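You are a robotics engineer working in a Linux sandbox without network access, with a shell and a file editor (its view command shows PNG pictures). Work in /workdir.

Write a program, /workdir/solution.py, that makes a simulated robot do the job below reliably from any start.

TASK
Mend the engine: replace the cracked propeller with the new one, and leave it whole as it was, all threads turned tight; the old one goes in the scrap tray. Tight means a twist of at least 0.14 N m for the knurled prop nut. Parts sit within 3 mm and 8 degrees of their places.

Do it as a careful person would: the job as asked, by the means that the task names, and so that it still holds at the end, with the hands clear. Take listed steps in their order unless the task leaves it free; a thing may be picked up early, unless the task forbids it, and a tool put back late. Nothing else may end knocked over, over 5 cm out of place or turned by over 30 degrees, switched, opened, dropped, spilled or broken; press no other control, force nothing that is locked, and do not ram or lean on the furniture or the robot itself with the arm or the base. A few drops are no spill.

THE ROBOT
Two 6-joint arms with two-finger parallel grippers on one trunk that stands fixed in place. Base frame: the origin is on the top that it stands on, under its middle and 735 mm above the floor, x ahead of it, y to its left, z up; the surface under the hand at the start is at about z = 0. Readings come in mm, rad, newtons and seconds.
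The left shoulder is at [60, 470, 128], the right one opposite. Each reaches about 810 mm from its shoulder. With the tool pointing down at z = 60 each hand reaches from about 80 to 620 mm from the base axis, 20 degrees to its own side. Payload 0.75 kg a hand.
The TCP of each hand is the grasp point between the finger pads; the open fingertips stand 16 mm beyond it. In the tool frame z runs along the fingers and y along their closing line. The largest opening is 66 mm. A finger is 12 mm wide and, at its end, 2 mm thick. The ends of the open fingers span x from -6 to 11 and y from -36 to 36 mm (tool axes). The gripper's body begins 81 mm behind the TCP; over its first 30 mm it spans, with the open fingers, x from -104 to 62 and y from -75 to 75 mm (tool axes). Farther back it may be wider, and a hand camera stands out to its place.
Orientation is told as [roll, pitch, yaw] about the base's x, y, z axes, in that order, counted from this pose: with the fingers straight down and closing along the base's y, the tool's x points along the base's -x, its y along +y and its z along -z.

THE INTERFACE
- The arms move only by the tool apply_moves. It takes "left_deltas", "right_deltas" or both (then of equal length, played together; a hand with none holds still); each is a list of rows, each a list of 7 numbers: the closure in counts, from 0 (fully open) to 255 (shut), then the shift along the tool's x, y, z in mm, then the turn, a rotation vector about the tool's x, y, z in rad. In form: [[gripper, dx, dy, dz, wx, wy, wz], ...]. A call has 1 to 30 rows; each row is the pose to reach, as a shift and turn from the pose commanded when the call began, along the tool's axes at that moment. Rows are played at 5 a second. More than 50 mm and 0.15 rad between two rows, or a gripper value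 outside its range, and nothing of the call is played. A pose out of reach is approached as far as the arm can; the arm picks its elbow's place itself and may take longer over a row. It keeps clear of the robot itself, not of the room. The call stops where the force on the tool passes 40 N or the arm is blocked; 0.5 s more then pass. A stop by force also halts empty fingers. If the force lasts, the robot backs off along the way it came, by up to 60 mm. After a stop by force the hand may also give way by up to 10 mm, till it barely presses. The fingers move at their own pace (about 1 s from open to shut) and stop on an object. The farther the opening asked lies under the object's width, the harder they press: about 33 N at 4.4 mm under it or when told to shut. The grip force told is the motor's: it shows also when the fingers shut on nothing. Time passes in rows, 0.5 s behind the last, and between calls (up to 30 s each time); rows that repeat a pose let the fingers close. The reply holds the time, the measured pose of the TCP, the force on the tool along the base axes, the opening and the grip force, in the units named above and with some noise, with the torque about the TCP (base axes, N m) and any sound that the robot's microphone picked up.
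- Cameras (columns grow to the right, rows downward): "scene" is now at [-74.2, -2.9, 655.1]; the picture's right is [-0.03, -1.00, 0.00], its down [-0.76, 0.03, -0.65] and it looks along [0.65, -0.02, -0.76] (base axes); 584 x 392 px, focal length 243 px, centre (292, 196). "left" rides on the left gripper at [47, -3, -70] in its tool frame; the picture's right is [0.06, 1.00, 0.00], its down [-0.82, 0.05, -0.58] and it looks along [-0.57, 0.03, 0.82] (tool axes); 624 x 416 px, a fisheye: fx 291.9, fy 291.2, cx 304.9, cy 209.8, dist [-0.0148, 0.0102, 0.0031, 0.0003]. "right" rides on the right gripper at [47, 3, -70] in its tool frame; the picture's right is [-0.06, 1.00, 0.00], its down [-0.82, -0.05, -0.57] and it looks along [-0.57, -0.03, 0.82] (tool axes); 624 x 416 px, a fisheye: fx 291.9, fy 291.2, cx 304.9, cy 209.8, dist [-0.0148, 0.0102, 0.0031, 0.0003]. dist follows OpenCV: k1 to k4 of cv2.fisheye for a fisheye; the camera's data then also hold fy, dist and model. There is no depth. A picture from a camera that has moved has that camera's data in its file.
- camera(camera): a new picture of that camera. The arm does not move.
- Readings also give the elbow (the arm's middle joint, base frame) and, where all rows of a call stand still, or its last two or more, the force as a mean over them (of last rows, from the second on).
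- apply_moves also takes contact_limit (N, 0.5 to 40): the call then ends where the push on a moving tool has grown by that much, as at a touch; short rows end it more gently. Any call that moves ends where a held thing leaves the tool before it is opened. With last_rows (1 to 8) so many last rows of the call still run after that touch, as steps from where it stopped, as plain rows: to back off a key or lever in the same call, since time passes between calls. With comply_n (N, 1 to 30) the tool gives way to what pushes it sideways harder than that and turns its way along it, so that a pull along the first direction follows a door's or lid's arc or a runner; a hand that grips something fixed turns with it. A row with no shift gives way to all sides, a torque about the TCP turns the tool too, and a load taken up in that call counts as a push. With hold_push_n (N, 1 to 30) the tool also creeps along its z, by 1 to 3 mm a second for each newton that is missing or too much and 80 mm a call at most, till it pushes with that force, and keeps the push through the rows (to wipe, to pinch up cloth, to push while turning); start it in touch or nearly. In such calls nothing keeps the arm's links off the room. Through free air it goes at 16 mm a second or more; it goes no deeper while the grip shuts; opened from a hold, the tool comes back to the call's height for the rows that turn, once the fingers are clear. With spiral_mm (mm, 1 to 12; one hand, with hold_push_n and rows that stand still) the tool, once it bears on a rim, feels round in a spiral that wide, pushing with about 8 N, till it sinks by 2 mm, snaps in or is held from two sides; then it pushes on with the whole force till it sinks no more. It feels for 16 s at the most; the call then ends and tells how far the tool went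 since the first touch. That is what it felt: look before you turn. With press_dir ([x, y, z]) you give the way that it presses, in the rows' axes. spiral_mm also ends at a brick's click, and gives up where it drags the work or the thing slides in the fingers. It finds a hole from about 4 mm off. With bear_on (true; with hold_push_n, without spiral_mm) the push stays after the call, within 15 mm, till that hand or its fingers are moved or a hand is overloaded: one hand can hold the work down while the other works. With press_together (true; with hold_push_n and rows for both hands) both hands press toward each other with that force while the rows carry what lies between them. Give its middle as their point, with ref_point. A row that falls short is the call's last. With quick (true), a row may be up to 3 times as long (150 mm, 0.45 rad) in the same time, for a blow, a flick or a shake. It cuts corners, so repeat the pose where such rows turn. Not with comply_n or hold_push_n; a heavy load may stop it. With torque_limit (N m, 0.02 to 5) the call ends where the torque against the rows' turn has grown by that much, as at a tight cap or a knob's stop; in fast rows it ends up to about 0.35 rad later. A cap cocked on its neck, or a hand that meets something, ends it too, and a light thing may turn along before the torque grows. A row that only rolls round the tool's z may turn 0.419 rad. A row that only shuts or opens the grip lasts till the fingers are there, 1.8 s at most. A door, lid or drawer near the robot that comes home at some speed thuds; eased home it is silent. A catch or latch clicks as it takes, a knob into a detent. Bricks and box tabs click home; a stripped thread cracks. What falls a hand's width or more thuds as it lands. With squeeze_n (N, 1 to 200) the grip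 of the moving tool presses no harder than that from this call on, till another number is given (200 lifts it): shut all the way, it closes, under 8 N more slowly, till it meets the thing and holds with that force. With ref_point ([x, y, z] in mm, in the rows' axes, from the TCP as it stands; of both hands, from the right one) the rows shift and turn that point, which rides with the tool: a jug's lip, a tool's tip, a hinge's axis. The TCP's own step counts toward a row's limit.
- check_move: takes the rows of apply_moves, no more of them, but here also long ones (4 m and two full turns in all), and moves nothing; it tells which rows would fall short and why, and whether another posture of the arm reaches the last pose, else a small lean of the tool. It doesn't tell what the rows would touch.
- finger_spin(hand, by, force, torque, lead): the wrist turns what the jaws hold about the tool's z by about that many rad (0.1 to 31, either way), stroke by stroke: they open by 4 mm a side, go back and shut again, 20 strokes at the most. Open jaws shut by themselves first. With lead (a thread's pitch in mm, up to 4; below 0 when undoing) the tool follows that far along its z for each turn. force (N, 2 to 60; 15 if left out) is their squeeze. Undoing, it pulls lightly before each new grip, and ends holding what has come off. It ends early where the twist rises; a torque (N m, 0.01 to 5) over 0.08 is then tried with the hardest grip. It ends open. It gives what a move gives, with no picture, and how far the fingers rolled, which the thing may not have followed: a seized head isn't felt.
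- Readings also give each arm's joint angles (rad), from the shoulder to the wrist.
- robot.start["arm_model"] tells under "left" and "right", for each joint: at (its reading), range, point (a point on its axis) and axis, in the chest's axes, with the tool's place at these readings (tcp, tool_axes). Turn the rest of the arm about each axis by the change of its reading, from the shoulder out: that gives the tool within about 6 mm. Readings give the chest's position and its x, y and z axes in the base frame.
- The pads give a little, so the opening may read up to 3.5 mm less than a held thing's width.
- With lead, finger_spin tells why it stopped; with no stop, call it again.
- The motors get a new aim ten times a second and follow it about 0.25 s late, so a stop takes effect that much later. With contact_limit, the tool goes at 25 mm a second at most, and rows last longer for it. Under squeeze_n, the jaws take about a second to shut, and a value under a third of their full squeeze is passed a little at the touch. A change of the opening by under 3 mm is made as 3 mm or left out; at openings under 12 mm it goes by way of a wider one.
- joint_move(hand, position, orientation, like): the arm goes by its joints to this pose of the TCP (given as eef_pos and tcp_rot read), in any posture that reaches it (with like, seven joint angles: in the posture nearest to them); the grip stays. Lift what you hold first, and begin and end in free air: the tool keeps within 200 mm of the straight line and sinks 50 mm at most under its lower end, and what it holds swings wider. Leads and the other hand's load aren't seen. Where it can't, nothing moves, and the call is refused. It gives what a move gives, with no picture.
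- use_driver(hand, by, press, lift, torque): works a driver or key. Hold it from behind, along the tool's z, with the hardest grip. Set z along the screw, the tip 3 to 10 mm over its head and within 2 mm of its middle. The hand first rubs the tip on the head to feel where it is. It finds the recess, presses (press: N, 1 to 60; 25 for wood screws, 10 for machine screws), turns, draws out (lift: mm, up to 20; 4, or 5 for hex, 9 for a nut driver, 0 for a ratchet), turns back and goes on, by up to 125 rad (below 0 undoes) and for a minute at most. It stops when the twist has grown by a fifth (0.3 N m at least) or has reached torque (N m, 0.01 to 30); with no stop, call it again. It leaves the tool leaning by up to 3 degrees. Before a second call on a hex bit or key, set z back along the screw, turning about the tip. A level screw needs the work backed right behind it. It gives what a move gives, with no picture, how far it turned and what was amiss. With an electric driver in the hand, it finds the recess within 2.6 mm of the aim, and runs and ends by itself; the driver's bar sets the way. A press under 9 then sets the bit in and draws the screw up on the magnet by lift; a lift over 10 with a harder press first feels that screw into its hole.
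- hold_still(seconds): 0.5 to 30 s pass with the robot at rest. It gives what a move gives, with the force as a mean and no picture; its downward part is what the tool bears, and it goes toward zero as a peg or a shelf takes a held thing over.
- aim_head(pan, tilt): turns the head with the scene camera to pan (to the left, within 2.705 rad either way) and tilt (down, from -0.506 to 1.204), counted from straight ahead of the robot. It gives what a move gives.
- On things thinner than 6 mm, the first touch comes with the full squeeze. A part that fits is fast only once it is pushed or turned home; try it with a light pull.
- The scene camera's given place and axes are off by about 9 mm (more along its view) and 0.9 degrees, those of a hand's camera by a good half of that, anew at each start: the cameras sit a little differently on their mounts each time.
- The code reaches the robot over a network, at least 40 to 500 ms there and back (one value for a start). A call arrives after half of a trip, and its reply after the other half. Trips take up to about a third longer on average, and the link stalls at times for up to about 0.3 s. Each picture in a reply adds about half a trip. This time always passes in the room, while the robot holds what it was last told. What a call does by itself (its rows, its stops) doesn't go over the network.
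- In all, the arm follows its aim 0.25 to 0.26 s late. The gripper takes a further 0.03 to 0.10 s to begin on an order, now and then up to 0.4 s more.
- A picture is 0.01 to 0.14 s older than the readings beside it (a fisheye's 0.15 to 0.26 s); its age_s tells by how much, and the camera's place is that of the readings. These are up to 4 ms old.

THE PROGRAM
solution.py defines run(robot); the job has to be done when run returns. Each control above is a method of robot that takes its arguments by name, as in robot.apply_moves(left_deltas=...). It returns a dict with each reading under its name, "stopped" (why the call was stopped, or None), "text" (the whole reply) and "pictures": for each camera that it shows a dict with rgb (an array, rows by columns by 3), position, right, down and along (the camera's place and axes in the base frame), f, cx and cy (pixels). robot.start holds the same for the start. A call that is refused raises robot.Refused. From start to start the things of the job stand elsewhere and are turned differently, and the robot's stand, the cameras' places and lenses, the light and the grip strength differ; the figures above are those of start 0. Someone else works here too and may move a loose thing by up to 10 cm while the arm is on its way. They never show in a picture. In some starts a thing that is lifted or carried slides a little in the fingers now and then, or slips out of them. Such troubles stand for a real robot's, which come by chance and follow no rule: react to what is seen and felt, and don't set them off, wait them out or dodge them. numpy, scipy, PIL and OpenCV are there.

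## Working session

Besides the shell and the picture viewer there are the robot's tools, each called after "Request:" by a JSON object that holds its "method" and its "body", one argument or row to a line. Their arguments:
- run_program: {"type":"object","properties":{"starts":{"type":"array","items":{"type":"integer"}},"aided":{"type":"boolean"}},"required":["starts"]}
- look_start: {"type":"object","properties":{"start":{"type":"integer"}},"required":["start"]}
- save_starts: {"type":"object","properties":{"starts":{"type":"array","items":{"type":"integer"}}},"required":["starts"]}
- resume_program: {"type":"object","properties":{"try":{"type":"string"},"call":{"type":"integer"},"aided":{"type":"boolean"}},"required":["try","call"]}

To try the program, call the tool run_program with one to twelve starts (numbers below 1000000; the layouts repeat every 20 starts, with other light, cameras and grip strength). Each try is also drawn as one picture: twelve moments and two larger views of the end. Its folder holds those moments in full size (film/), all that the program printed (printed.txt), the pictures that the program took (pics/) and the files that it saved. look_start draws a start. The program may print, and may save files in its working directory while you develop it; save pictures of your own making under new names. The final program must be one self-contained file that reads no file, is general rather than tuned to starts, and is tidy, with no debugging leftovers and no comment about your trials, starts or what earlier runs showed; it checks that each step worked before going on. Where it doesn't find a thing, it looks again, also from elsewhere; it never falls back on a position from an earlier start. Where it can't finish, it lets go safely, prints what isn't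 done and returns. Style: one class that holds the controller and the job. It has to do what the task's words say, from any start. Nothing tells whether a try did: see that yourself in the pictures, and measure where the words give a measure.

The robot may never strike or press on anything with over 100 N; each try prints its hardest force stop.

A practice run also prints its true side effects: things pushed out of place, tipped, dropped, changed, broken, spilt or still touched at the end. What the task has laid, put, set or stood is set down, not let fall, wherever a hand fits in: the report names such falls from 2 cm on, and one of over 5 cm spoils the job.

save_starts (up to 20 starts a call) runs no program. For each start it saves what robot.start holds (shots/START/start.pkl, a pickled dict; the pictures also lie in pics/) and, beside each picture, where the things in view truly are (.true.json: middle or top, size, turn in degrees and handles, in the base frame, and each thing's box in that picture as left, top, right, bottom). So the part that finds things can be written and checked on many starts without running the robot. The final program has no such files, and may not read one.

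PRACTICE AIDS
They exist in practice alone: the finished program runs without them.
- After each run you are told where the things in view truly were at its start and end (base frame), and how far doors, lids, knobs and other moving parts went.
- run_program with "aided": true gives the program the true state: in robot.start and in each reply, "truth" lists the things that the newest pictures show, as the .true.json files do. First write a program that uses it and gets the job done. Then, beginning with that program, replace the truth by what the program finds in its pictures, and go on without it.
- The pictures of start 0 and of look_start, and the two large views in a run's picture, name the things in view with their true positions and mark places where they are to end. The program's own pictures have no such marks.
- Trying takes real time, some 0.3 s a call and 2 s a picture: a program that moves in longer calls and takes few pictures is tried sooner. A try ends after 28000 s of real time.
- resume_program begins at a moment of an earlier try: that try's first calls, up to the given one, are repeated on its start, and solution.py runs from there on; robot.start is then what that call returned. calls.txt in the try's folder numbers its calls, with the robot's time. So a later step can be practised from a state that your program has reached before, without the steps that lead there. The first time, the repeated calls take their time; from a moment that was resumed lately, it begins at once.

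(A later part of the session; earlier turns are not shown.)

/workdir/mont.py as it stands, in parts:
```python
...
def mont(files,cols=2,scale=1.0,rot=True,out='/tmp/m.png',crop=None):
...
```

Request:
{"method": "run_program", "body": {
  "starts": [412,413,414,415,416,417,418,419,420,421,422,423]
}}

```text
start 412: the program ran to its end; ended at 1062 s after 827 calls; force stops 0; side effects: none; picture: runs/068_start412/film.png
truly, at the start (base frame, mm): engine stand middle [282.0, -81.0, 77.0], turned -89.0 degrees; new propeller middle [397.0, -300.0, 26.0], turned -89.0 degrees; spinner cone middle [284.0, -81.0, 140.0], turned -89.0 degrees; cracked propeller middle [284.0, -81.0, 115.0], turned -89.0 degrees; scrap tray top [412.0, 125.0, 16.0], turned -89.0 degrees; scrap tray middle [412.0, 125.0, 23.0], turned -89.0 degrees; teal project board middle [324.0, -81.0, 14.0], turned -89.0 degrees; engine leaflet middle [593.0, -70.0, 133.0], turned -90.0 degrees
truly, at the end (base frame, mm): engine stand middle [278.0, -88.0, 77.0], turned -91.0 degrees; new propeller middle [280.0, -89.0, 115.0], turned -90.0 degrees; spinner cone middle [280.0, -88.0, 140.0], turned -90.0 degrees; cracked propeller middle [411.0, 127.0, 22.0], turned -89.0 degrees; scrap tray top [410.0, 127.0, 16.0], turned -89.0 degrees; scrap tray middle [410.0, 127.0, 23.0], turned -89.0 degrees; teal project board middle [324.0, -81.0, 14.0], turned -89.0 degrees; engine leaflet middle [593.0, -70.0, 133.0], turned -90.0 degrees
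The engine is mended.

start 413: the program ran to its end; ended at 1149 s after 812 calls; force stops 0; side effects: none; picture: runs/068_start413/film.png
truly, at the start (base frame, mm): engine stand middle [328.0, -20.0, 77.0], turned -90.0 degrees; new propeller middle [440.0, -240.0, 26.0], turned -90.0 degrees; spinner cone middle [330.0, -20.0, 140.0], turned -90.0 degrees; cracked propeller middle [330.0, -20.0, 115.0], turned -90.0 degrees; scrap tray top [460.0, 185.0, 16.0], turned -90.0 degrees; scrap tray middle [460.0, 185.0, 23.0], turned -90.0 degrees; teal project board middle [370.0, -20.0, 14.0], turned -90.0 degrees; engine leaflet middle [641.0, -10.0, 133.0], turned -89.0 degrees
truly, at the end (base frame, mm): engine stand middle [321.0, -34.0, 77.0], turned -94.0 degrees; new propeller middle [324.0, -35.0, 115.0], turned -93.0 degrees; spinner cone middle [323.0, -34.0, 140.0], turned -94.0 degrees; cracked propeller middle [457.0, 187.0, 22.0], turned -89.0 degrees; scrap tray top [454.0, 187.0, 16.0], turned -89.0 degrees; scrap tray middle [454.0, 187.0, 23.0], turned -89.0 degrees; teal project board middle [370.0, -20.0, 14.0], turned -90.0 degrees; engine leaflet middle [641.0, -10.0, 133.0], turned -89.0 degrees
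The engine is mended.

start 414: the program ran to its end; ended at 1058 s after 771 calls; force stops 0; side effects: none; picture: runs/068_start414/film.png
truly, at the start (base frame, mm): engine stand middle [328.0, -20.0, 77.0], turned -90.0 degrees; new propeller middle [440.0, -240.0, 26.0], turned -90.0 degrees; spinner cone middle [330.0, -20.0, 140.0], turned -90.0 degrees; cracked propeller middle [330.0, -20.0, 115.0], turned -90.0 degrees; scrap tray top [460.0, 185.0, 16.0], turned -90.0 degrees; teal project board middle [370.0, -20.0, 14.0], turned -90.0 degrees; scrap tray middle [460.0, 185.0, 23.0], turned -90.0 degrees; engine leaflet middle [635.0, -2.0, 133.0], turned -90.0 degrees
truly, at the end (base frame, mm): engine stand middle [326.0, -21.0, 77.0], turned -91.0 degrees; new propeller middle [328.0, -22.0, 115.0], turned -90.0 degrees; spinner cone middle [328.0, -21.0, 140.0], turned -91.0 degrees; cracked propeller middle [456.0, 186.0, 22.0], turned -90.0 degrees; scrap tray top [454.0, 186.0, 16.0], turned -90.0 degrees; scrap tray middle [454.0, 186.0, 23.0], turned -90.0 degrees; teal project board middle [370.0, -20.0, 14.0], turned -90.0 degrees; engine leaflet middle [635.0, -2.0, 133.0], turned -90.0 degrees
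The engine is mended.

start 415: the program ran to its end; ended at 1097 s after 812 calls; force stops 0; side effects: none; picture: runs/068_start415/film.png
truly, at the start (base frame, mm): engine stand middle [328.0, -70.0, 77.0], turned -90.0 degrees; new propeller middle [440.0, -290.0, 26.0], turned -90.0 degrees; spinner cone middle [330.0, -70.0, 140.0], turned -90.0 degrees; cracked propeller middle [330.0, -70.0, 115.0], turned -90.0 degrees; scrap tray top [460.0, 135.0, 16.0], turned -90.0 degrees; teal project board middle [370.0, -70.0, 14.0], turned -90.0 degrees; scrap tray middle [460.0, 135.0, 23.0], turned -90.0 degrees; engine leaflet middle [640.0, -34.0, 133.0], turned -92.0 degrees
truly, at the end (base frame, mm): engine stand middle [324.0, -78.0, 77.0], turned -90.0 degrees; new propeller middle [327.0, -79.0, 115.0], turned -90.0 degrees; spinner cone middle [326.0, -78.0, 140.0], turned -90.0 degrees; cracked propeller middle [459.0, 135.0, 22.0], turned -89.0 degrees; scrap tray top [457.0, 137.0, 16.0], turned -90.0 degrees; scrap tray middle [457.0, 137.0, 23.0], turned -90.0 degrees; teal project board middle [370.0, -70.0, 14.0], turned -90.0 degrees; engine leaflet middle [640.0, -34.0, 133.0], turned -92.0 degrees; drone prop middle [296.0, 659.0, 219.0], turned -7.0 degrees
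The engine is mended.

start 416: the program ran to its end; ended at 1170 s after 797 calls; force stops 0; side effects: none; picture: runs/068_start416/film.png
truly, at the start (base frame, mm): engine stand middle [328.0, -20.0, 77.0], turned -90.0 degrees; new propeller middle [440.0, -240.0, 26.0], turned -90.0 degrees; spinner cone middle [330.0, -20.0, 140.0], turned -90.0 degrees; cracked propeller middle [330.0, -20.0, 115.0], turned -90.0 degrees; scrap tray top [460.0, 185.0, 16.0], turned -90.0 degrees; teal project board middle [370.0, -20.0, 14.0], turned -90.0 degrees; scrap tray middle [460.0, 185.0, 23.0], turned -90.0 degrees; engine leaflet middle [640.0, -28.0, 133.0], turned -92.0 degrees
truly, at the end (base frame, mm): engine stand middle [323.0, -31.0, 77.0], turned -93.0 degrees; new propeller middle [325.0, -32.0, 115.0], turned -92.0 degrees; spinner cone middle [325.0, -31.0, 140.0], turned -93.0 degrees; cracked propeller middle [461.0, 188.0, 22.0], turned -91.0 degrees; scrap tray top [461.0, 187.0, 16.0], turned -91.0 degrees; scrap tray middle [461.0, 187.0, 23.0], turned -91.0 degrees; teal project board middle [370.0, -20.0, 14.0], turned -90.0 degrees; engine leaflet middle [640.0, -28.0, 133.0], turned -92.0 degrees
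The engine is mended.

start 417: the program ran to its end; ended at 978 s after 788 calls; force stops 0; side effects: none; picture: runs/068_start417/film.png
truly, at the start (base frame, mm): engine stand middle [328.0, -70.0, 77.0], turned -90.0 degrees; new propeller middle [440.0, -290.0, 26.0], turned -90.0 degrees; spinner cone middle [330.0, -70.0, 140.0], turned -90.0 degrees; cracked propeller middle [330.0, -70.0, 115.0], turned -90.0 degrees; scrap tray top [460.0, 135.0, 16.0], turned -90.0 degrees; teal project board middle [370.0, -70.0, 14.0], turned -90.0 degrees; scrap tray middle [460.0, 135.0, 23.0], turned -90.0 degrees; engine leaflet middle [634.0, -71.0, 133.0], turned -90.0 degrees
truly, at the end (base frame, mm): engine stand middle [328.0, -70.0, 77.0], turned -90.0 degrees; new propeller middle [330.0, -70.0, 115.0], turned -89.0 degrees; spinner cone middle [330.0, -70.0, 140.0], turned -90.0 degrees; cracked propeller middle [458.0, 136.0, 22.0], turned -89.0 degrees; scrap tray top [456.0, 136.0, 16.0], turned -89.0 degrees; scrap tray middle [456.0, 136.0, 23.0], turned -89.0 degrees; teal project board middle [370.0, -70.0, 14.0], turned -90.0 degrees; engine leaflet middle [634.0, -71.0, 133.0], turned -90.0 degrees
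The engine is mended.

start 418: the program ran to its end; ended at 1336 s after 821 calls; force stops 0; side effects: none; picture: runs/068_start418/film.png
truly, at the start (base frame, mm): engine stand middle [328.0, -20.0, 77.0], turned -90.0 degrees; new propeller middle [440.0, -240.0, 26.0], turned -90.0 degrees; spinner cone middle [330.0, -20.0, 140.0], turned -90.0 degrees; cracked propeller middle [330.0, -20.0, 115.0], turned -90.0 degrees; scrap tray top [460.0, 185.0, 16.0], turned -90.0 degrees; teal project board middle [370.0, -20.0, 14.0], turned -90.0 degrees; scrap tray middle [460.0, 185.0, 23.0], turned -90.0 degrees; engine leaflet middle [643.0, -20.0, 133.0], turned -90.0 degrees
truly, at the end (base frame, mm): engine stand middle [326.0, -22.0, 77.0], turned -90.0 degrees; new propeller middle [328.0, -22.0, 115.0], turned -90.0 degrees; spinner cone middle [328.0, -22.0, 140.0], turned -89.0 degrees; cracked propeller middle [461.0, 186.0, 22.0], turned -90.0 degrees; scrap tray top [463.0, 185.0, 16.0], turned -90.0 degrees; scrap tray middle [463.0, 185.0, 23.0], turned -90.0 degrees; teal project board middle [370.0, -20.0, 14.0], turned -90.0 degrees; engine leaflet middle [643.0, -20.0, 133.0], turned -90.0 degrees
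Trying again: the washer slipped out of the fingers
The engine is mended.

start 419: the program ran to its end; ended at 989 s after 797 calls; force stops 0; side effects: none; picture: runs/068_start419/film.png
truly, at the start (base frame, mm): engine stand middle [328.0, -20.0, 77.0], turned -90.0 degrees; new propeller middle [440.0, -240.0, 26.0], turned -90.0 degrees; spinner cone middle [330.0, -20.0, 140.0], turned -90.0 degrees; cracked propeller middle [330.0, -20.0, 115.0], turned -90.0 degrees; scrap tray top [460.0, 185.0, 16.0], turned -90.0 degrees; scrap tray middle [460.0, 185.0, 23.0], turned -90.0 degrees; teal project board middle [370.0, -20.0, 14.0], turned -90.0 degrees; engine leaflet middle [643.0, -20.0, 133.0], turned -90.0 degrees
truly, at the end (base frame, mm): engine stand middle [325.0, -27.0, 77.0], turned -92.0 degrees; new propeller middle [327.0, -27.0, 115.0], turned -92.0 degrees; spinner cone middle [327.0, -27.0, 140.0], turned -91.0 degrees; cracked propeller middle [456.0, 187.0, 22.0], turned -89.0 degrees; scrap tray top [455.0, 186.0, 16.0], turned -90.0 degrees; scrap tray middle [455.0, 186.0, 23.0], turned -90.0 degrees; teal project board middle [370.0, -20.0, 14.0], turned -90.0 degrees; engine leaflet middle [643.0, -20.0, 133.0], turned -90.0 degrees
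The engine is mended.

start 420: the program ran to its end; ended at 1046 s after 813 calls; force stops 0; side effects: none; picture: runs/068_start420/film.png
truly, at the start (base frame, mm): engine stand middle [327.0, -10.0, 77.0], turned -89.0 degrees; new propeller middle [442.0, -229.0, 26.0], turned -89.0 degrees; spinner cone middle [329.0, -10.0, 140.0], turned -89.0 degrees; cracked propeller middle [329.0, -10.0, 115.0], turned -89.0 degrees; scrap tray top [457.0, 196.0, 16.0], turned -89.0 degrees; teal project board middle [369.0, -10.0, 14.0], turned -89.0 degrees; scrap tray middle [457.0, 196.0, 23.0], turned -89.0 degrees; engine leaflet middle [646.0, -109.0, 133.0], turned -90.0 degrees
truly, at the end (base frame, mm): engine stand middle [322.0, -21.0, 77.0], turned -93.0 degrees; new propeller middle [324.0, -22.0, 115.0], turned -93.0 degrees; spinner cone middle [324.0, -21.0, 140.0], turned -91.0 degrees; cracked propeller middle [454.0, 197.0, 22.0], turned -89.0 degrees; scrap tray top [453.0, 197.0, 16.0], turned -89.0 degrees; scrap tray middle [453.0, 197.0, 23.0], turned -89.0 degrees; teal project board middle [369.0, -10.0, 14.0], turned -89.0 degrees; engine leaflet middle [646.0, -109.0, 133.0], turned -90.0 degrees; drone prop middle [296.0, 709.0, 219.0], turned -7.0 degrees
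The engine is mended.

start 421: the program ran to its end; ended at 956 s after 773 calls; force stops 0; side effects: none; picture: runs/068_start421/film.png
truly, at the start (base frame, mm): engine stand middle [328.0, -20.0, 77.0], turned -90.0 degrees; new propeller middle [440.0, -240.0, 26.0], turned -90.0 degrees; spinner cone middle [330.0, -20.0, 140.0], turned -90.0 degrees; cracked propeller middle [330.0, -20.0, 115.0], turned -90.0 degrees; scrap tray top [460.0, 185.0, 16.0], turned -90.0 degrees; teal project board middle [370.0, -20.0, 14.0], turned -90.0 degrees; scrap tray middle [460.0, 185.0, 23.0], turned -90.0 degrees; engine leaflet middle [641.0, -49.0, 133.0], turned -89.0 degrees
truly, at the end (base frame, mm): engine stand middle [325.0, -24.0, 77.0], turned -90.0 degrees; new propeller middle [327.0, -24.0, 115.0], turned -89.0 degrees; spinner cone middle [327.0, -24.0, 140.0], turned -90.0 degrees; cracked propeller middle [458.0, 187.0, 22.0], turned -89.0 degrees; scrap tray top [455.0, 186.0, 16.0], turned -90.0 degrees; scrap tray middle [455.0, 186.0, 23.0], turned -90.0 degrees; teal project board middle [370.0, -20.0, 14.0], turned -90.0 degrees; engine leaflet middle [641.0, -49.0, 133.0], turned -89.0 degrees
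The engine is mended.

start 422: the program ran to its end; ended at 1179 s after 911 calls; force stops 0; side effects: none; picture: runs/068_start422/film.png
truly, at the start (base frame, mm): engine stand middle [328.0, -70.0, 77.0], turned -90.0 degrees; new propeller middle [440.0, -290.0, 26.0], turned -90.0 degrees; spinner cone middle [330.0, -70.0, 140.0], turned -90.0 degrees; cracked propeller middle [330.0, -70.0, 115.0], turned -90.0 degrees; scrap tray top [460.0, 135.0, 16.0], turned -90.0 degrees; teal project board middle [370.0, -70.0, 14.0], turned -90.0 degrees; scrap tray middle [460.0, 135.0, 23.0], turned -90.0 degrees; engine leaflet middle [644.0, -190.0, 133.0], turned -89.0 degrees
truly, at the end (base frame, mm): engine stand middle [326.0, -75.0, 77.0], turned -91.0 degrees; new propeller middle [328.0, -75.0, 115.0], turned -90.0 degrees; spinner cone middle [328.0, -75.0, 140.0], turned 91.0 degrees; cracked propeller middle [458.0, 136.0, 22.0], turned -90.0 degrees; scrap tray top [455.0, 136.0, 16.0], turned -90.0 degrees; scrap tray middle [455.0, 136.0, 23.0], turned -90.0 degrees; teal project board middle [370.0, -70.0, 14.0], turned -90.0 degrees; engine leaflet middle [644.0, -190.0, 133.0], turned -89.0 degrees
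Trying again: the spinner cone has been moved
The engine is mended.

start 423: the program ran to its end; ended at 1166 s after 832 calls; force stops 0; side effects: none; picture: runs/068_start423/film.png
truly, at the start (base frame, mm): engine stand middle [332.0, -56.0, 77.0], turned -89.0 degrees; new propeller middle [448.0, -274.0, 26.0], turned -89.0 degrees; spinner cone middle [334.0, -56.0, 140.0], turned -89.0 degrees; cracked propeller middle [334.0, -56.0, 115.0], turned -89.0 degrees; scrap tray top [460.0, 151.0, 16.0], turned -89.0 degrees; teal project board middle [374.0, -55.0, 14.0], turned -89.0 degrees; scrap tray middle [460.0, 151.0, 23.0], turned -89.0 degrees; engine leaflet middle [643.0, -70.0, 133.0], turned -90.0 degrees
truly, at the end (base frame, mm): engine stand middle [329.0, -62.0, 77.0], turned -89.0 degrees; new propeller middle [331.0, -62.0, 115.0], turned -89.0 degrees; spinner cone middle [331.0, -62.0, 140.0], turned -89.0 degrees; cracked propeller middle [458.0, 151.0, 22.0], turned -88.0 degrees; scrap tray top [456.0, 152.0, 16.0], turned -89.0 degrees; scrap tray middle [456.0, 152.0, 23.0], turned -89.0 degrees; teal project board middle [374.0, -55.0, 14.0], turned -89.0 degrees; engine leaflet middle [643.0, -70.0, 133.0], turned -90.0 degrees; drone prop middle [296.0, 659.0, 219.0], turned -7.0 degrees; drone prop middle [410.0, 664.0, 219.0], turned 1.0 degrees
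The engine is mended.
```

View /workdir/runs/068_start422/film.png

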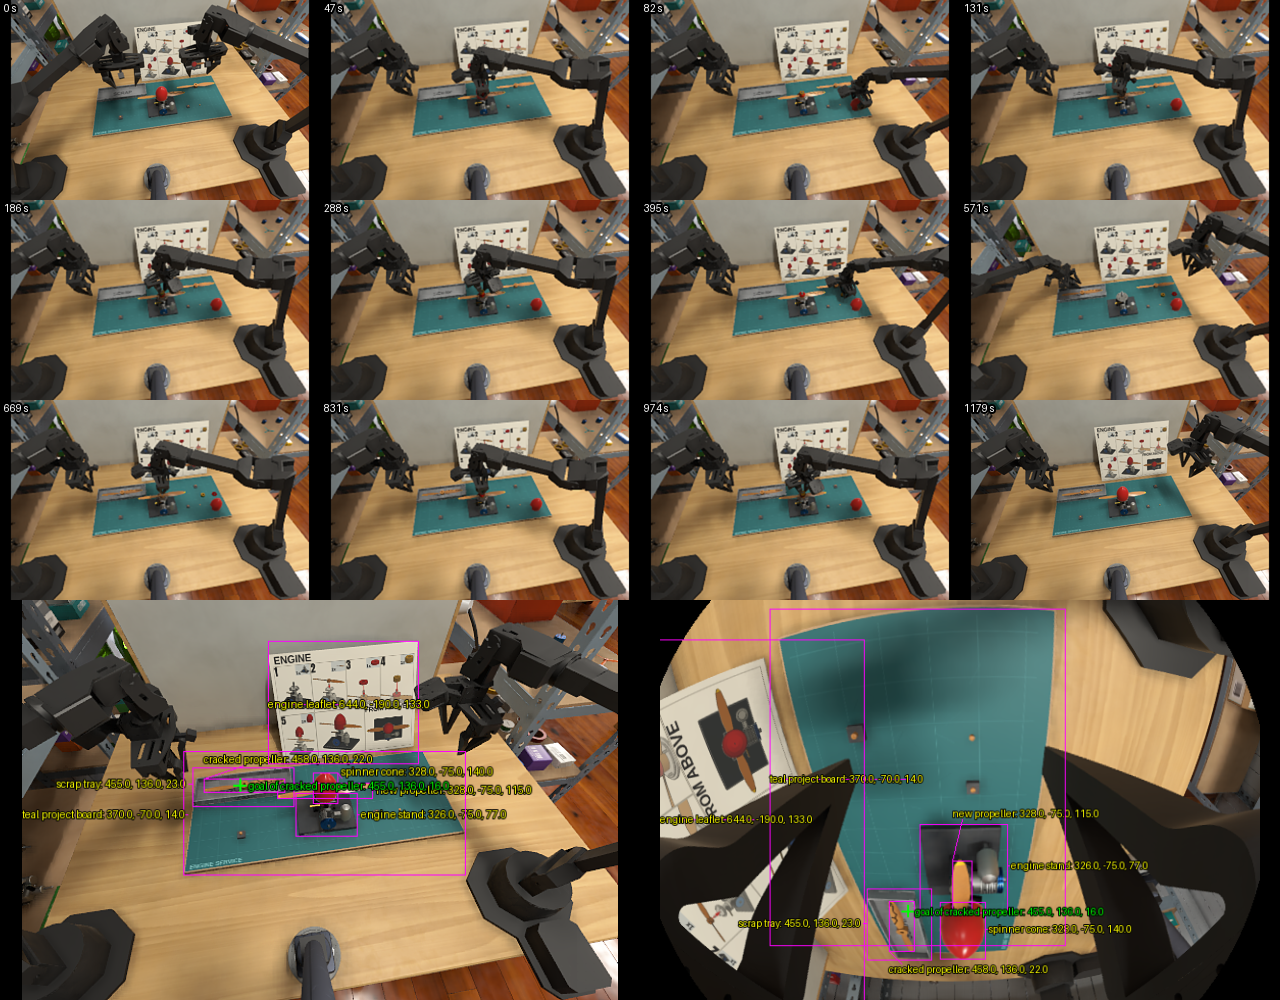

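View /workdir/runs/068_start418/film.png

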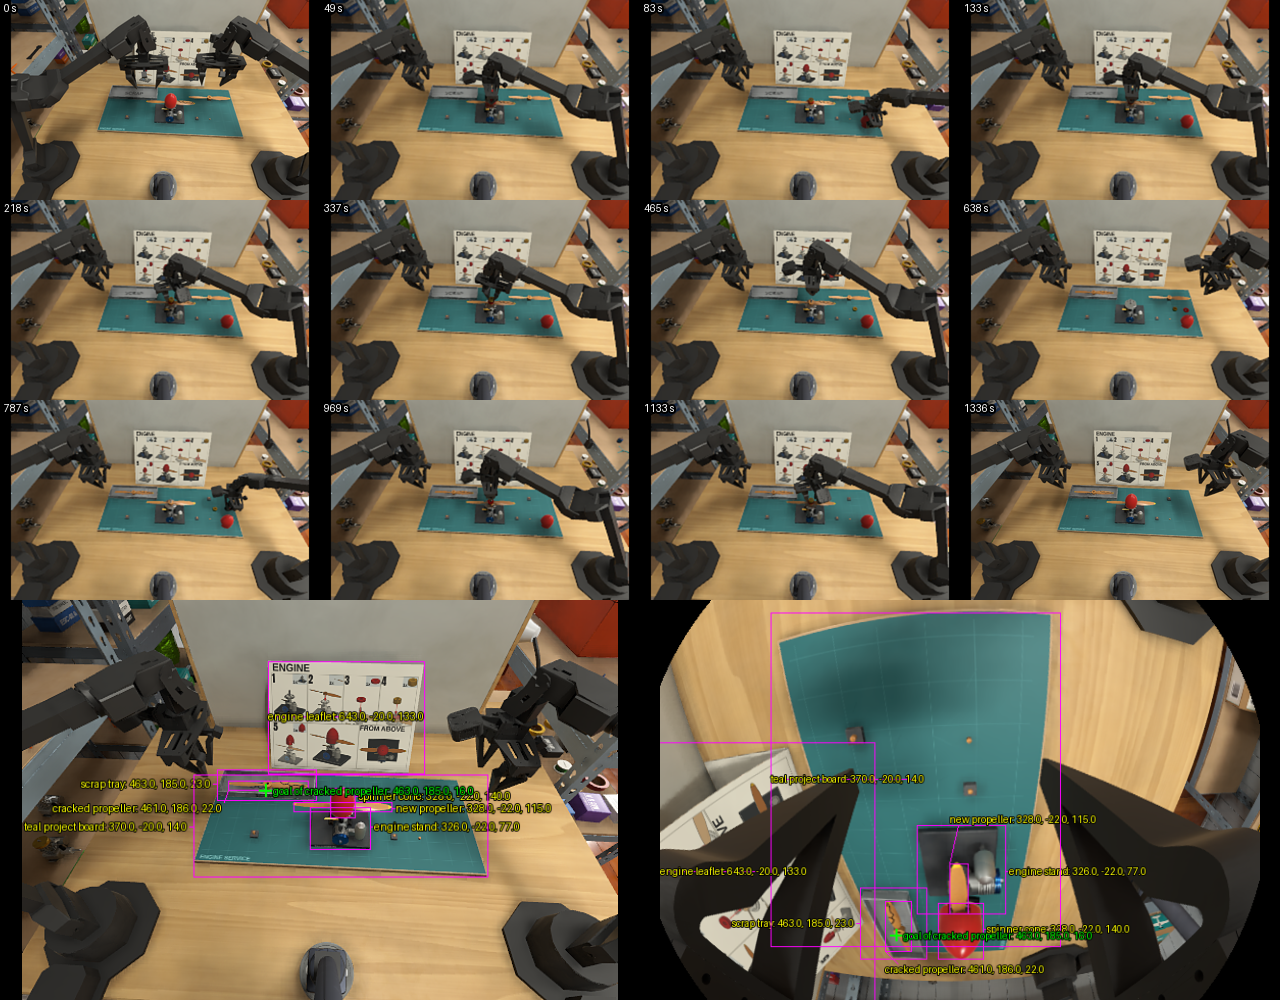

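```bash
cd /workdir; ls runs/068_start422 runs/068_start422/film; head -5 runs/068_start422/calls.txt
```

```text
runs/068_start422:
calls.txt
film
film.png
pics
printed.txt
solution.py

runs/068_start422/film:
00_0s.png
01_47s.png
02_82s.png
03_131s.png
04_186s.png
05_288s.png
06_395s.png
07_571s.png
08_669s.png
09_831s.png
10_974s.png
11_1179s.png
1 3.7 s apply_moves
2 6.2 s apply_moves
3 8.2 s apply_moves
4 8.3 s camera
5 8.6 s camera
```

```bash
cd /workdir; ls runs/068_start422/pics | wc -l; ls runs/068_start422/pics | tail -80 | tr '\n' ' '; grep -n camera runs/068_start422/calls.txt | tail -30; cat vw.py | head -40
```

```text
160
520_right.json 520_right.png 528_right.json 528_right.png 559_right.json 559_right.png 574_right.json 574_right.png 580_right.json 580_right.png 594_right.json 594_right.png 601_right.json 601_right.png 605_right.json 605_right.png 614_right.json 614_right.png 637_right.json 637_right.png 648_right.json 648_right.png 654_right.json 654_right.png 668_right.json 668_right.png 675_right.json 675_right.png 679_right.json 679_right.png 688_right.json 688_right.png 706_right.json 706_right.png 713_right.json 713_right.png 715_right.json 715_right.png 724_right.json 724_right.png 733_right.json 733_right.png 738_right.json 738_right.png 744_right.json 744_right.png 752_right.json 752_right.png 757_right.json 757_right.png 762_right.json 762_right.png 772_right.json 772_right.png 787_right.json 787_right.png 798_right.json 798_right.png 819_right.json 819_right.png 824_right.json 824_right.png 849_right.json 849_right.png 866_right.json 866_right.png 893_right.json 893_right.png 900_right.json 900_right.png 904_right.json 904_right.png 918_right.json 918_right.png 926_right.json 926_right.png 941_right.json 941_right.png 972_right.json 972_right.png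 594:594 753.5 s camera
600:600 762.3 s camera
614:614 777.4 s camera
621:621 785.8 s camera
624:624 791.9 s camera
633:633 801.2 s camera
651:651 819.5 s camera
658:658 827.6 s camera
660:660 829.4 s camera
668:668 841.6 s camera
677:677 856.6 s camera
682:682 866.7 s camera
687:687 877.5 s camera
695:695 890.9 s camera
700:700 901.7 s camera
705:705 912.1 s camera
714:714 927.1 s camera
729:729 948.5 s camera
740:740 967.6 s camera
760:760 992.6 s camera
765:765 1000.3 s camera
789:789 1027.6 s camera
806:806 1053.3 s camera
832:832 1082.6 s camera
839:839 1091.5 s camera
843:843 1101.7 s camera
857:857 1116.5 s camera
865:865 1124.9 s camera
879:879 1139.1 s camera
910:910 1175.7 s camera
import sys
from dev import *
from mont import mont
def views(run):
    import glob
    r,_,st=str(run).partition(':')
    return pickle.load(open(glob.glob(f'/workdir/runs/{int(r):03d}_start{st or "*"}/views.pkl')[0],'rb'))
def img(v,g=0.8,label=None):
    im=np.ascontiguousarray(np.uint8(255*(v.rgb[::-1,::-1,::-1]/255.)**g))
    return im
def rect(v,c,z,half=40,res=5,g=0.7):
    a=np.arange(-half*res,half*res+1)/res
    X,Yy=np.meshgrid(a,-a)
    P=np.stack([c[0]+X,c[1]+Yy,np.full_like(X,z)],-1)
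    im=sample(v.rgb,project(v,P))
    return np.ascontiguousarray(np.uint8(255*(im[...,::-1]/255.)**g))
def ring(im,r,half=40,res=5,col=(0,255,0),c=(0,0)):
    for t in np.arange(0,6.28,0.2): cv2.circle(im,(int(round((half+c[0]+r*np.cos(t))*res)),int(round((half-c[1]-r*np.sin(t))*res))),1,col,-1)
    return im
if __name__=='__main__':
    V=views(sys.argv[1]); ids=eval(sys.argv[2]); sc=float(sys.argv[3]) if len(sys.argv)>3 else 1
    crop=eval(sys.argv[4]) if len(sys.argv)>4 else (0,0,624,416)
    ims=[]
    for i in ids:
        im=np.ascontiguousarray(img(V[i])[crop[1]:crop[3],crop[0]:crop[2]]); im=cv2.resize(im,None,fx=sc,fy=sc,interpolation=cv2.INTER_CUBIC if sc>1 else cv2.INTER_AREA); cv2.putText(im,str(i),(3,16),0,0.6,(0,255,255),2); ims.append(im)
    mont(ims,max(1,min(len(ims),1400//ims[0].shape[1])))
```

```bash
cd /workdir && cat mont.py; python3 - <<'E'
import cv2, numpy as np
from mont import mont
ims=[]
for n in (772,787,798,819,824,849,866,893,900):
    im=cv2.imread(f'runs/068_start422/pics/{n}_right.png')[::-1,::-1].copy()
    im=cv2.resize(im,None,fx=0.72,fy=0.72,interpolation=cv2.INTER_AREA)
    cv2.putText(im,str(n),(3,16),0,0.6,(0,255,255),2); ims.append(im)
mont(ims,3)
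E
cat dev.py; cat drv.sh
```

```text
import sys,cv2,numpy as np,glob
def mont(files,cols=2,scale=1.0,rot=True,out='/tmp/m.png',crop=None):
    ims=[]
    for f in files:
        im=cv2.imread(f) if isinstance(f,str) else f
        if isinstance(f,str) and rot and ('left' in f or 'right' in f): im=cv2.rotate(im,cv2.ROTATE_180)
        if crop: im=im[crop[1]:crop[3],crop[0]:crop[2]]
        im=cv2.resize(im,None,fx=scale,fy=scale,interpolation=cv2.INTER_CUBIC if scale>1 else cv2.INTER_AREA)
        if isinstance(f,str): cv2.putText(im,f.split('/')[-1][:-4],(3,14),0,0.5,(0,255,255),1)
        ims.append(im)
    H=max(i.shape[0] for i in ims);W=max(i.shape[1] for i in ims)
    ims=[cv2.copyMakeBorder(i,0,H-i.shape[0],0,W-i.shape[1],0) for i in ims]
    while len(ims)%cols: ims.append(ims[0]*0)
    cv2.imwrite(out,np.vstack([np.hstack(ims[i:i+cols]) for i in range(0,len(ims),cols)]))
if __name__=='__main__':
    import argparse
    a=argparse.ArgumentParser();a.add_argument('f',nargs='+');a.add_argument('-c',type=int,default=2);a.add_argument('-s',type=float,default=1);a.add_argument('-n',action='store_true');a.add_argument('-o',default='/tmp/m.png');a.add_argument('-x',type=int,nargs=4)
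    a=a.parse_args();mont(a.f,a.c,a.s,not a.n,a.o,a.x)
import re,sys,pickle,os,time,traceback
sys.path.insert(0,'/workdir')
from core import *
import core
np.set_printoptions(suppress=True,precision=1,linewidth=200)
OUT=[]
def say(*a): OUT.append(' '.join(str(x) for x in a))
def ps(p): return 'None' if p is None else '%s y%.1f'%(p[0],np.degrees(yaw_of(p)))
class Spy:
    def __init__(s,robot,n=0): s._r=robot; s.n=n; s.start=robot.start; s.Refused=robot.Refused; s.log=[]; s.B=None; s.last={}
    def __getattr__(s,k):
        f=getattr(s._r,k)
        def g(**a):
            o=f(**a); s.n+=1
            s.log.append((s.n,k,a,{x:y for x,y in o.items() if x not in('pictures','truth')}))
            extra=[l for l in o['text'].split('\n') if not l.startswith(('left','right','chest','head','clock'))]
            try:
                if o.get('truth'): s.truth(o['truth'])
            except Exception as e: say('truth?',repr(e),str(o['truth'])[:200])
            if k!='camera' and (extra or o['stopped']): say('  !! #%d'%s.n,o['stopped'],extra)
            return o
        return g
    def truth(s,T):
        T=T['things'] if isinstance(T,dict) else T
        for t in T:
            if t['name']=='teal project board': s.B=np.array(t['centre'][:2]+[0])
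        for t in T:
            if 'centre' in t and s.B is not None and not re.search('board|leaflet|drone',t['name']):
                v=np.r_[t['centre'][:2]-s.B[:2],t['foot_top_z'][0],t['yaw']+90,t['tilt']]
                if t['name'] not in s.last or np.abs(v-s.last[t['name']]).max()>1.5:
                    s.last[t['name']]=v; say('  TRUE #%d'%s.n,t['name'],v)
class Dev(EngineJob):
    def __init__(s,robot,resume=None):
        s.first=0
        if resume:
            s.__dict__.update(pickle.load(open('/workdir/runs/'+resume+'.pkl','rb'))); s.robot=Spy(robot,s.ncall)
            if not hasattr(s.left,'lean'):
                s.left.lean,s.right.lean=-LEAN,0.0
                for p in s.parts+[s.stand,s.tray,s.backplate]: vars(p).update(postures=({},),fallen=False,rolls=p is s.nut or p is s.washer)
                s.nut.postures=nut_postures()
            for p in s.parts: vars(p).setdefault('upside_down',False); vars(p).setdefault('blade',100*('propeller' in p.name))
        else: super().__init__(Spy(robot))
        s.views=[]
    def mark(s,name):
        s.ncall=s.robot.n
        pickle.dump({k:v for k,v in s.__dict__.items() if k not in('robot','views')},open(name+'.pkl','wb'))
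    def steps(s):
        begun=set()
        def wrap(i,t,f):
            def g():
                if i not in begun:
                    begun.add(i); s.first=i; s.now={k:v for k,v in s.now.items() if k not in('pictures','truth')}; s.mark('s%d'%i); say('== s%d #%d t%.0f'%(i,s.robot.n,s.now['clock']),t)
                f()
            return g
        return [(t,wrap(i,t,f)) for i,(t,f) in enumerate(super().steps())][s.first:]
    def locate(s,hand,view):
        before=s.true_pose(hand)[0]; v=super().locate(hand,view)
        s.views.append(Record(**{k:x for k,x in vars(v).items() if k not in('masks','mat_layers')},hand=hand.name,n=s.robot.n,now={k:x for k,x in s.now.items() if k!='pictures'},
            holding=hand.holding and hand.holding.name,hold=hand.hold,stand=s.stand.pose))
        say(f'  view{len(s.views)-1} #{s.robot.n} {hand.name[0]} sure {v.sure} sur',v.tool[0]-before,'tool',v.tool[0])
        return v
    def see(s,part,view):
        r=super().see(part,view); say('   see',part.name,r,ps(part.pose),'FALLEN'*part.fallen,'| stand '+ps(s.stand.pose) if part.mounted else ''); return r
    def see_held(s,hand,view):
        r=super().see_held(hand,view); p=s.held_pose(hand)
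        say('   held',hand.hold[0],'world',ps(p),'tilt',np.degrees(p[1][:2,2]),'' if r else 'UNSEEN'); return r
    def send(s,hand,rows,**o):
        try: return super().send(hand,rows,**o)
        finally:
            p=s.true_pose(hand); h=p[0]+p[1]@hand.hold[0] if hand.holding else p[0]
            say('      #%d'%s.robot.n,hand.name[0],h,'cz%.0f'%(hand.command[0][2]-s.reading(hand)[0][2]),'Fz',s.now[hand.name+'_force'][2],'Tz',s.twist(hand),'op',s.opening(hand),o or '')
    def move(s,hand,*a):
        d=np.linalg.norm(hand.command[0]-s.reading(hand)[0])
        if d>18: say('  RESYNC?',hand.name,'%.1f'%d)
        super().move(hand,*a)
    def press_until_snap(s,hand,point,most,give):
        say('  PRESS',most); super().press_until_snap(hand,point,most,give)
    def lower(s,*a,**k):
        r=super().lower(*a,**k); say('   lower',r,s.point_of(a[0],a[1]),'goal',a[2],'drag %.1f'%a[0].drag); return r
    def attempt(s,step):
        def g():
            try: step()
            except Setback as e: say('  SETBACK',e); raise
        super().attempt(g)
    def feel_for_shaft(s,hand):
        say('  FEEL'); super().feel_for_shaft(hand)
    def draw_up(s,hand,f,*a):
        r=super().draw_up(hand,f,*a); say('   draw_up',r,'friction',f); return r
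    def go(s):
        t=time.time()
        try: s.run()
        except Exception: say(traceback.format_exc()); print(traceback.format_exc()[-600:])
        finally:
            say('== end #%d t%.0f real %.0f'%(s.robot.n,s.now['clock'],time.time()-t))
            open('dev.txt','w').write('\n'.join(OUT)+'\n'); OUT.clear()
            pickle.dump(s.views,open('views.pkl','wb')); pickle.dump(s.robot.log,open('log.pkl','wb'))
#!/bin/bash
# drv.sh [resume mark] : make solution.py a dev driver
if [ -n "$1" ]; then R=",'$1'"; fi
cat > /workdir/solution.py <<X
import sys; sys.path.insert(0,'/workdir')
from dev import *
def run(robot):
    Dev(robot$R).go()
X
```

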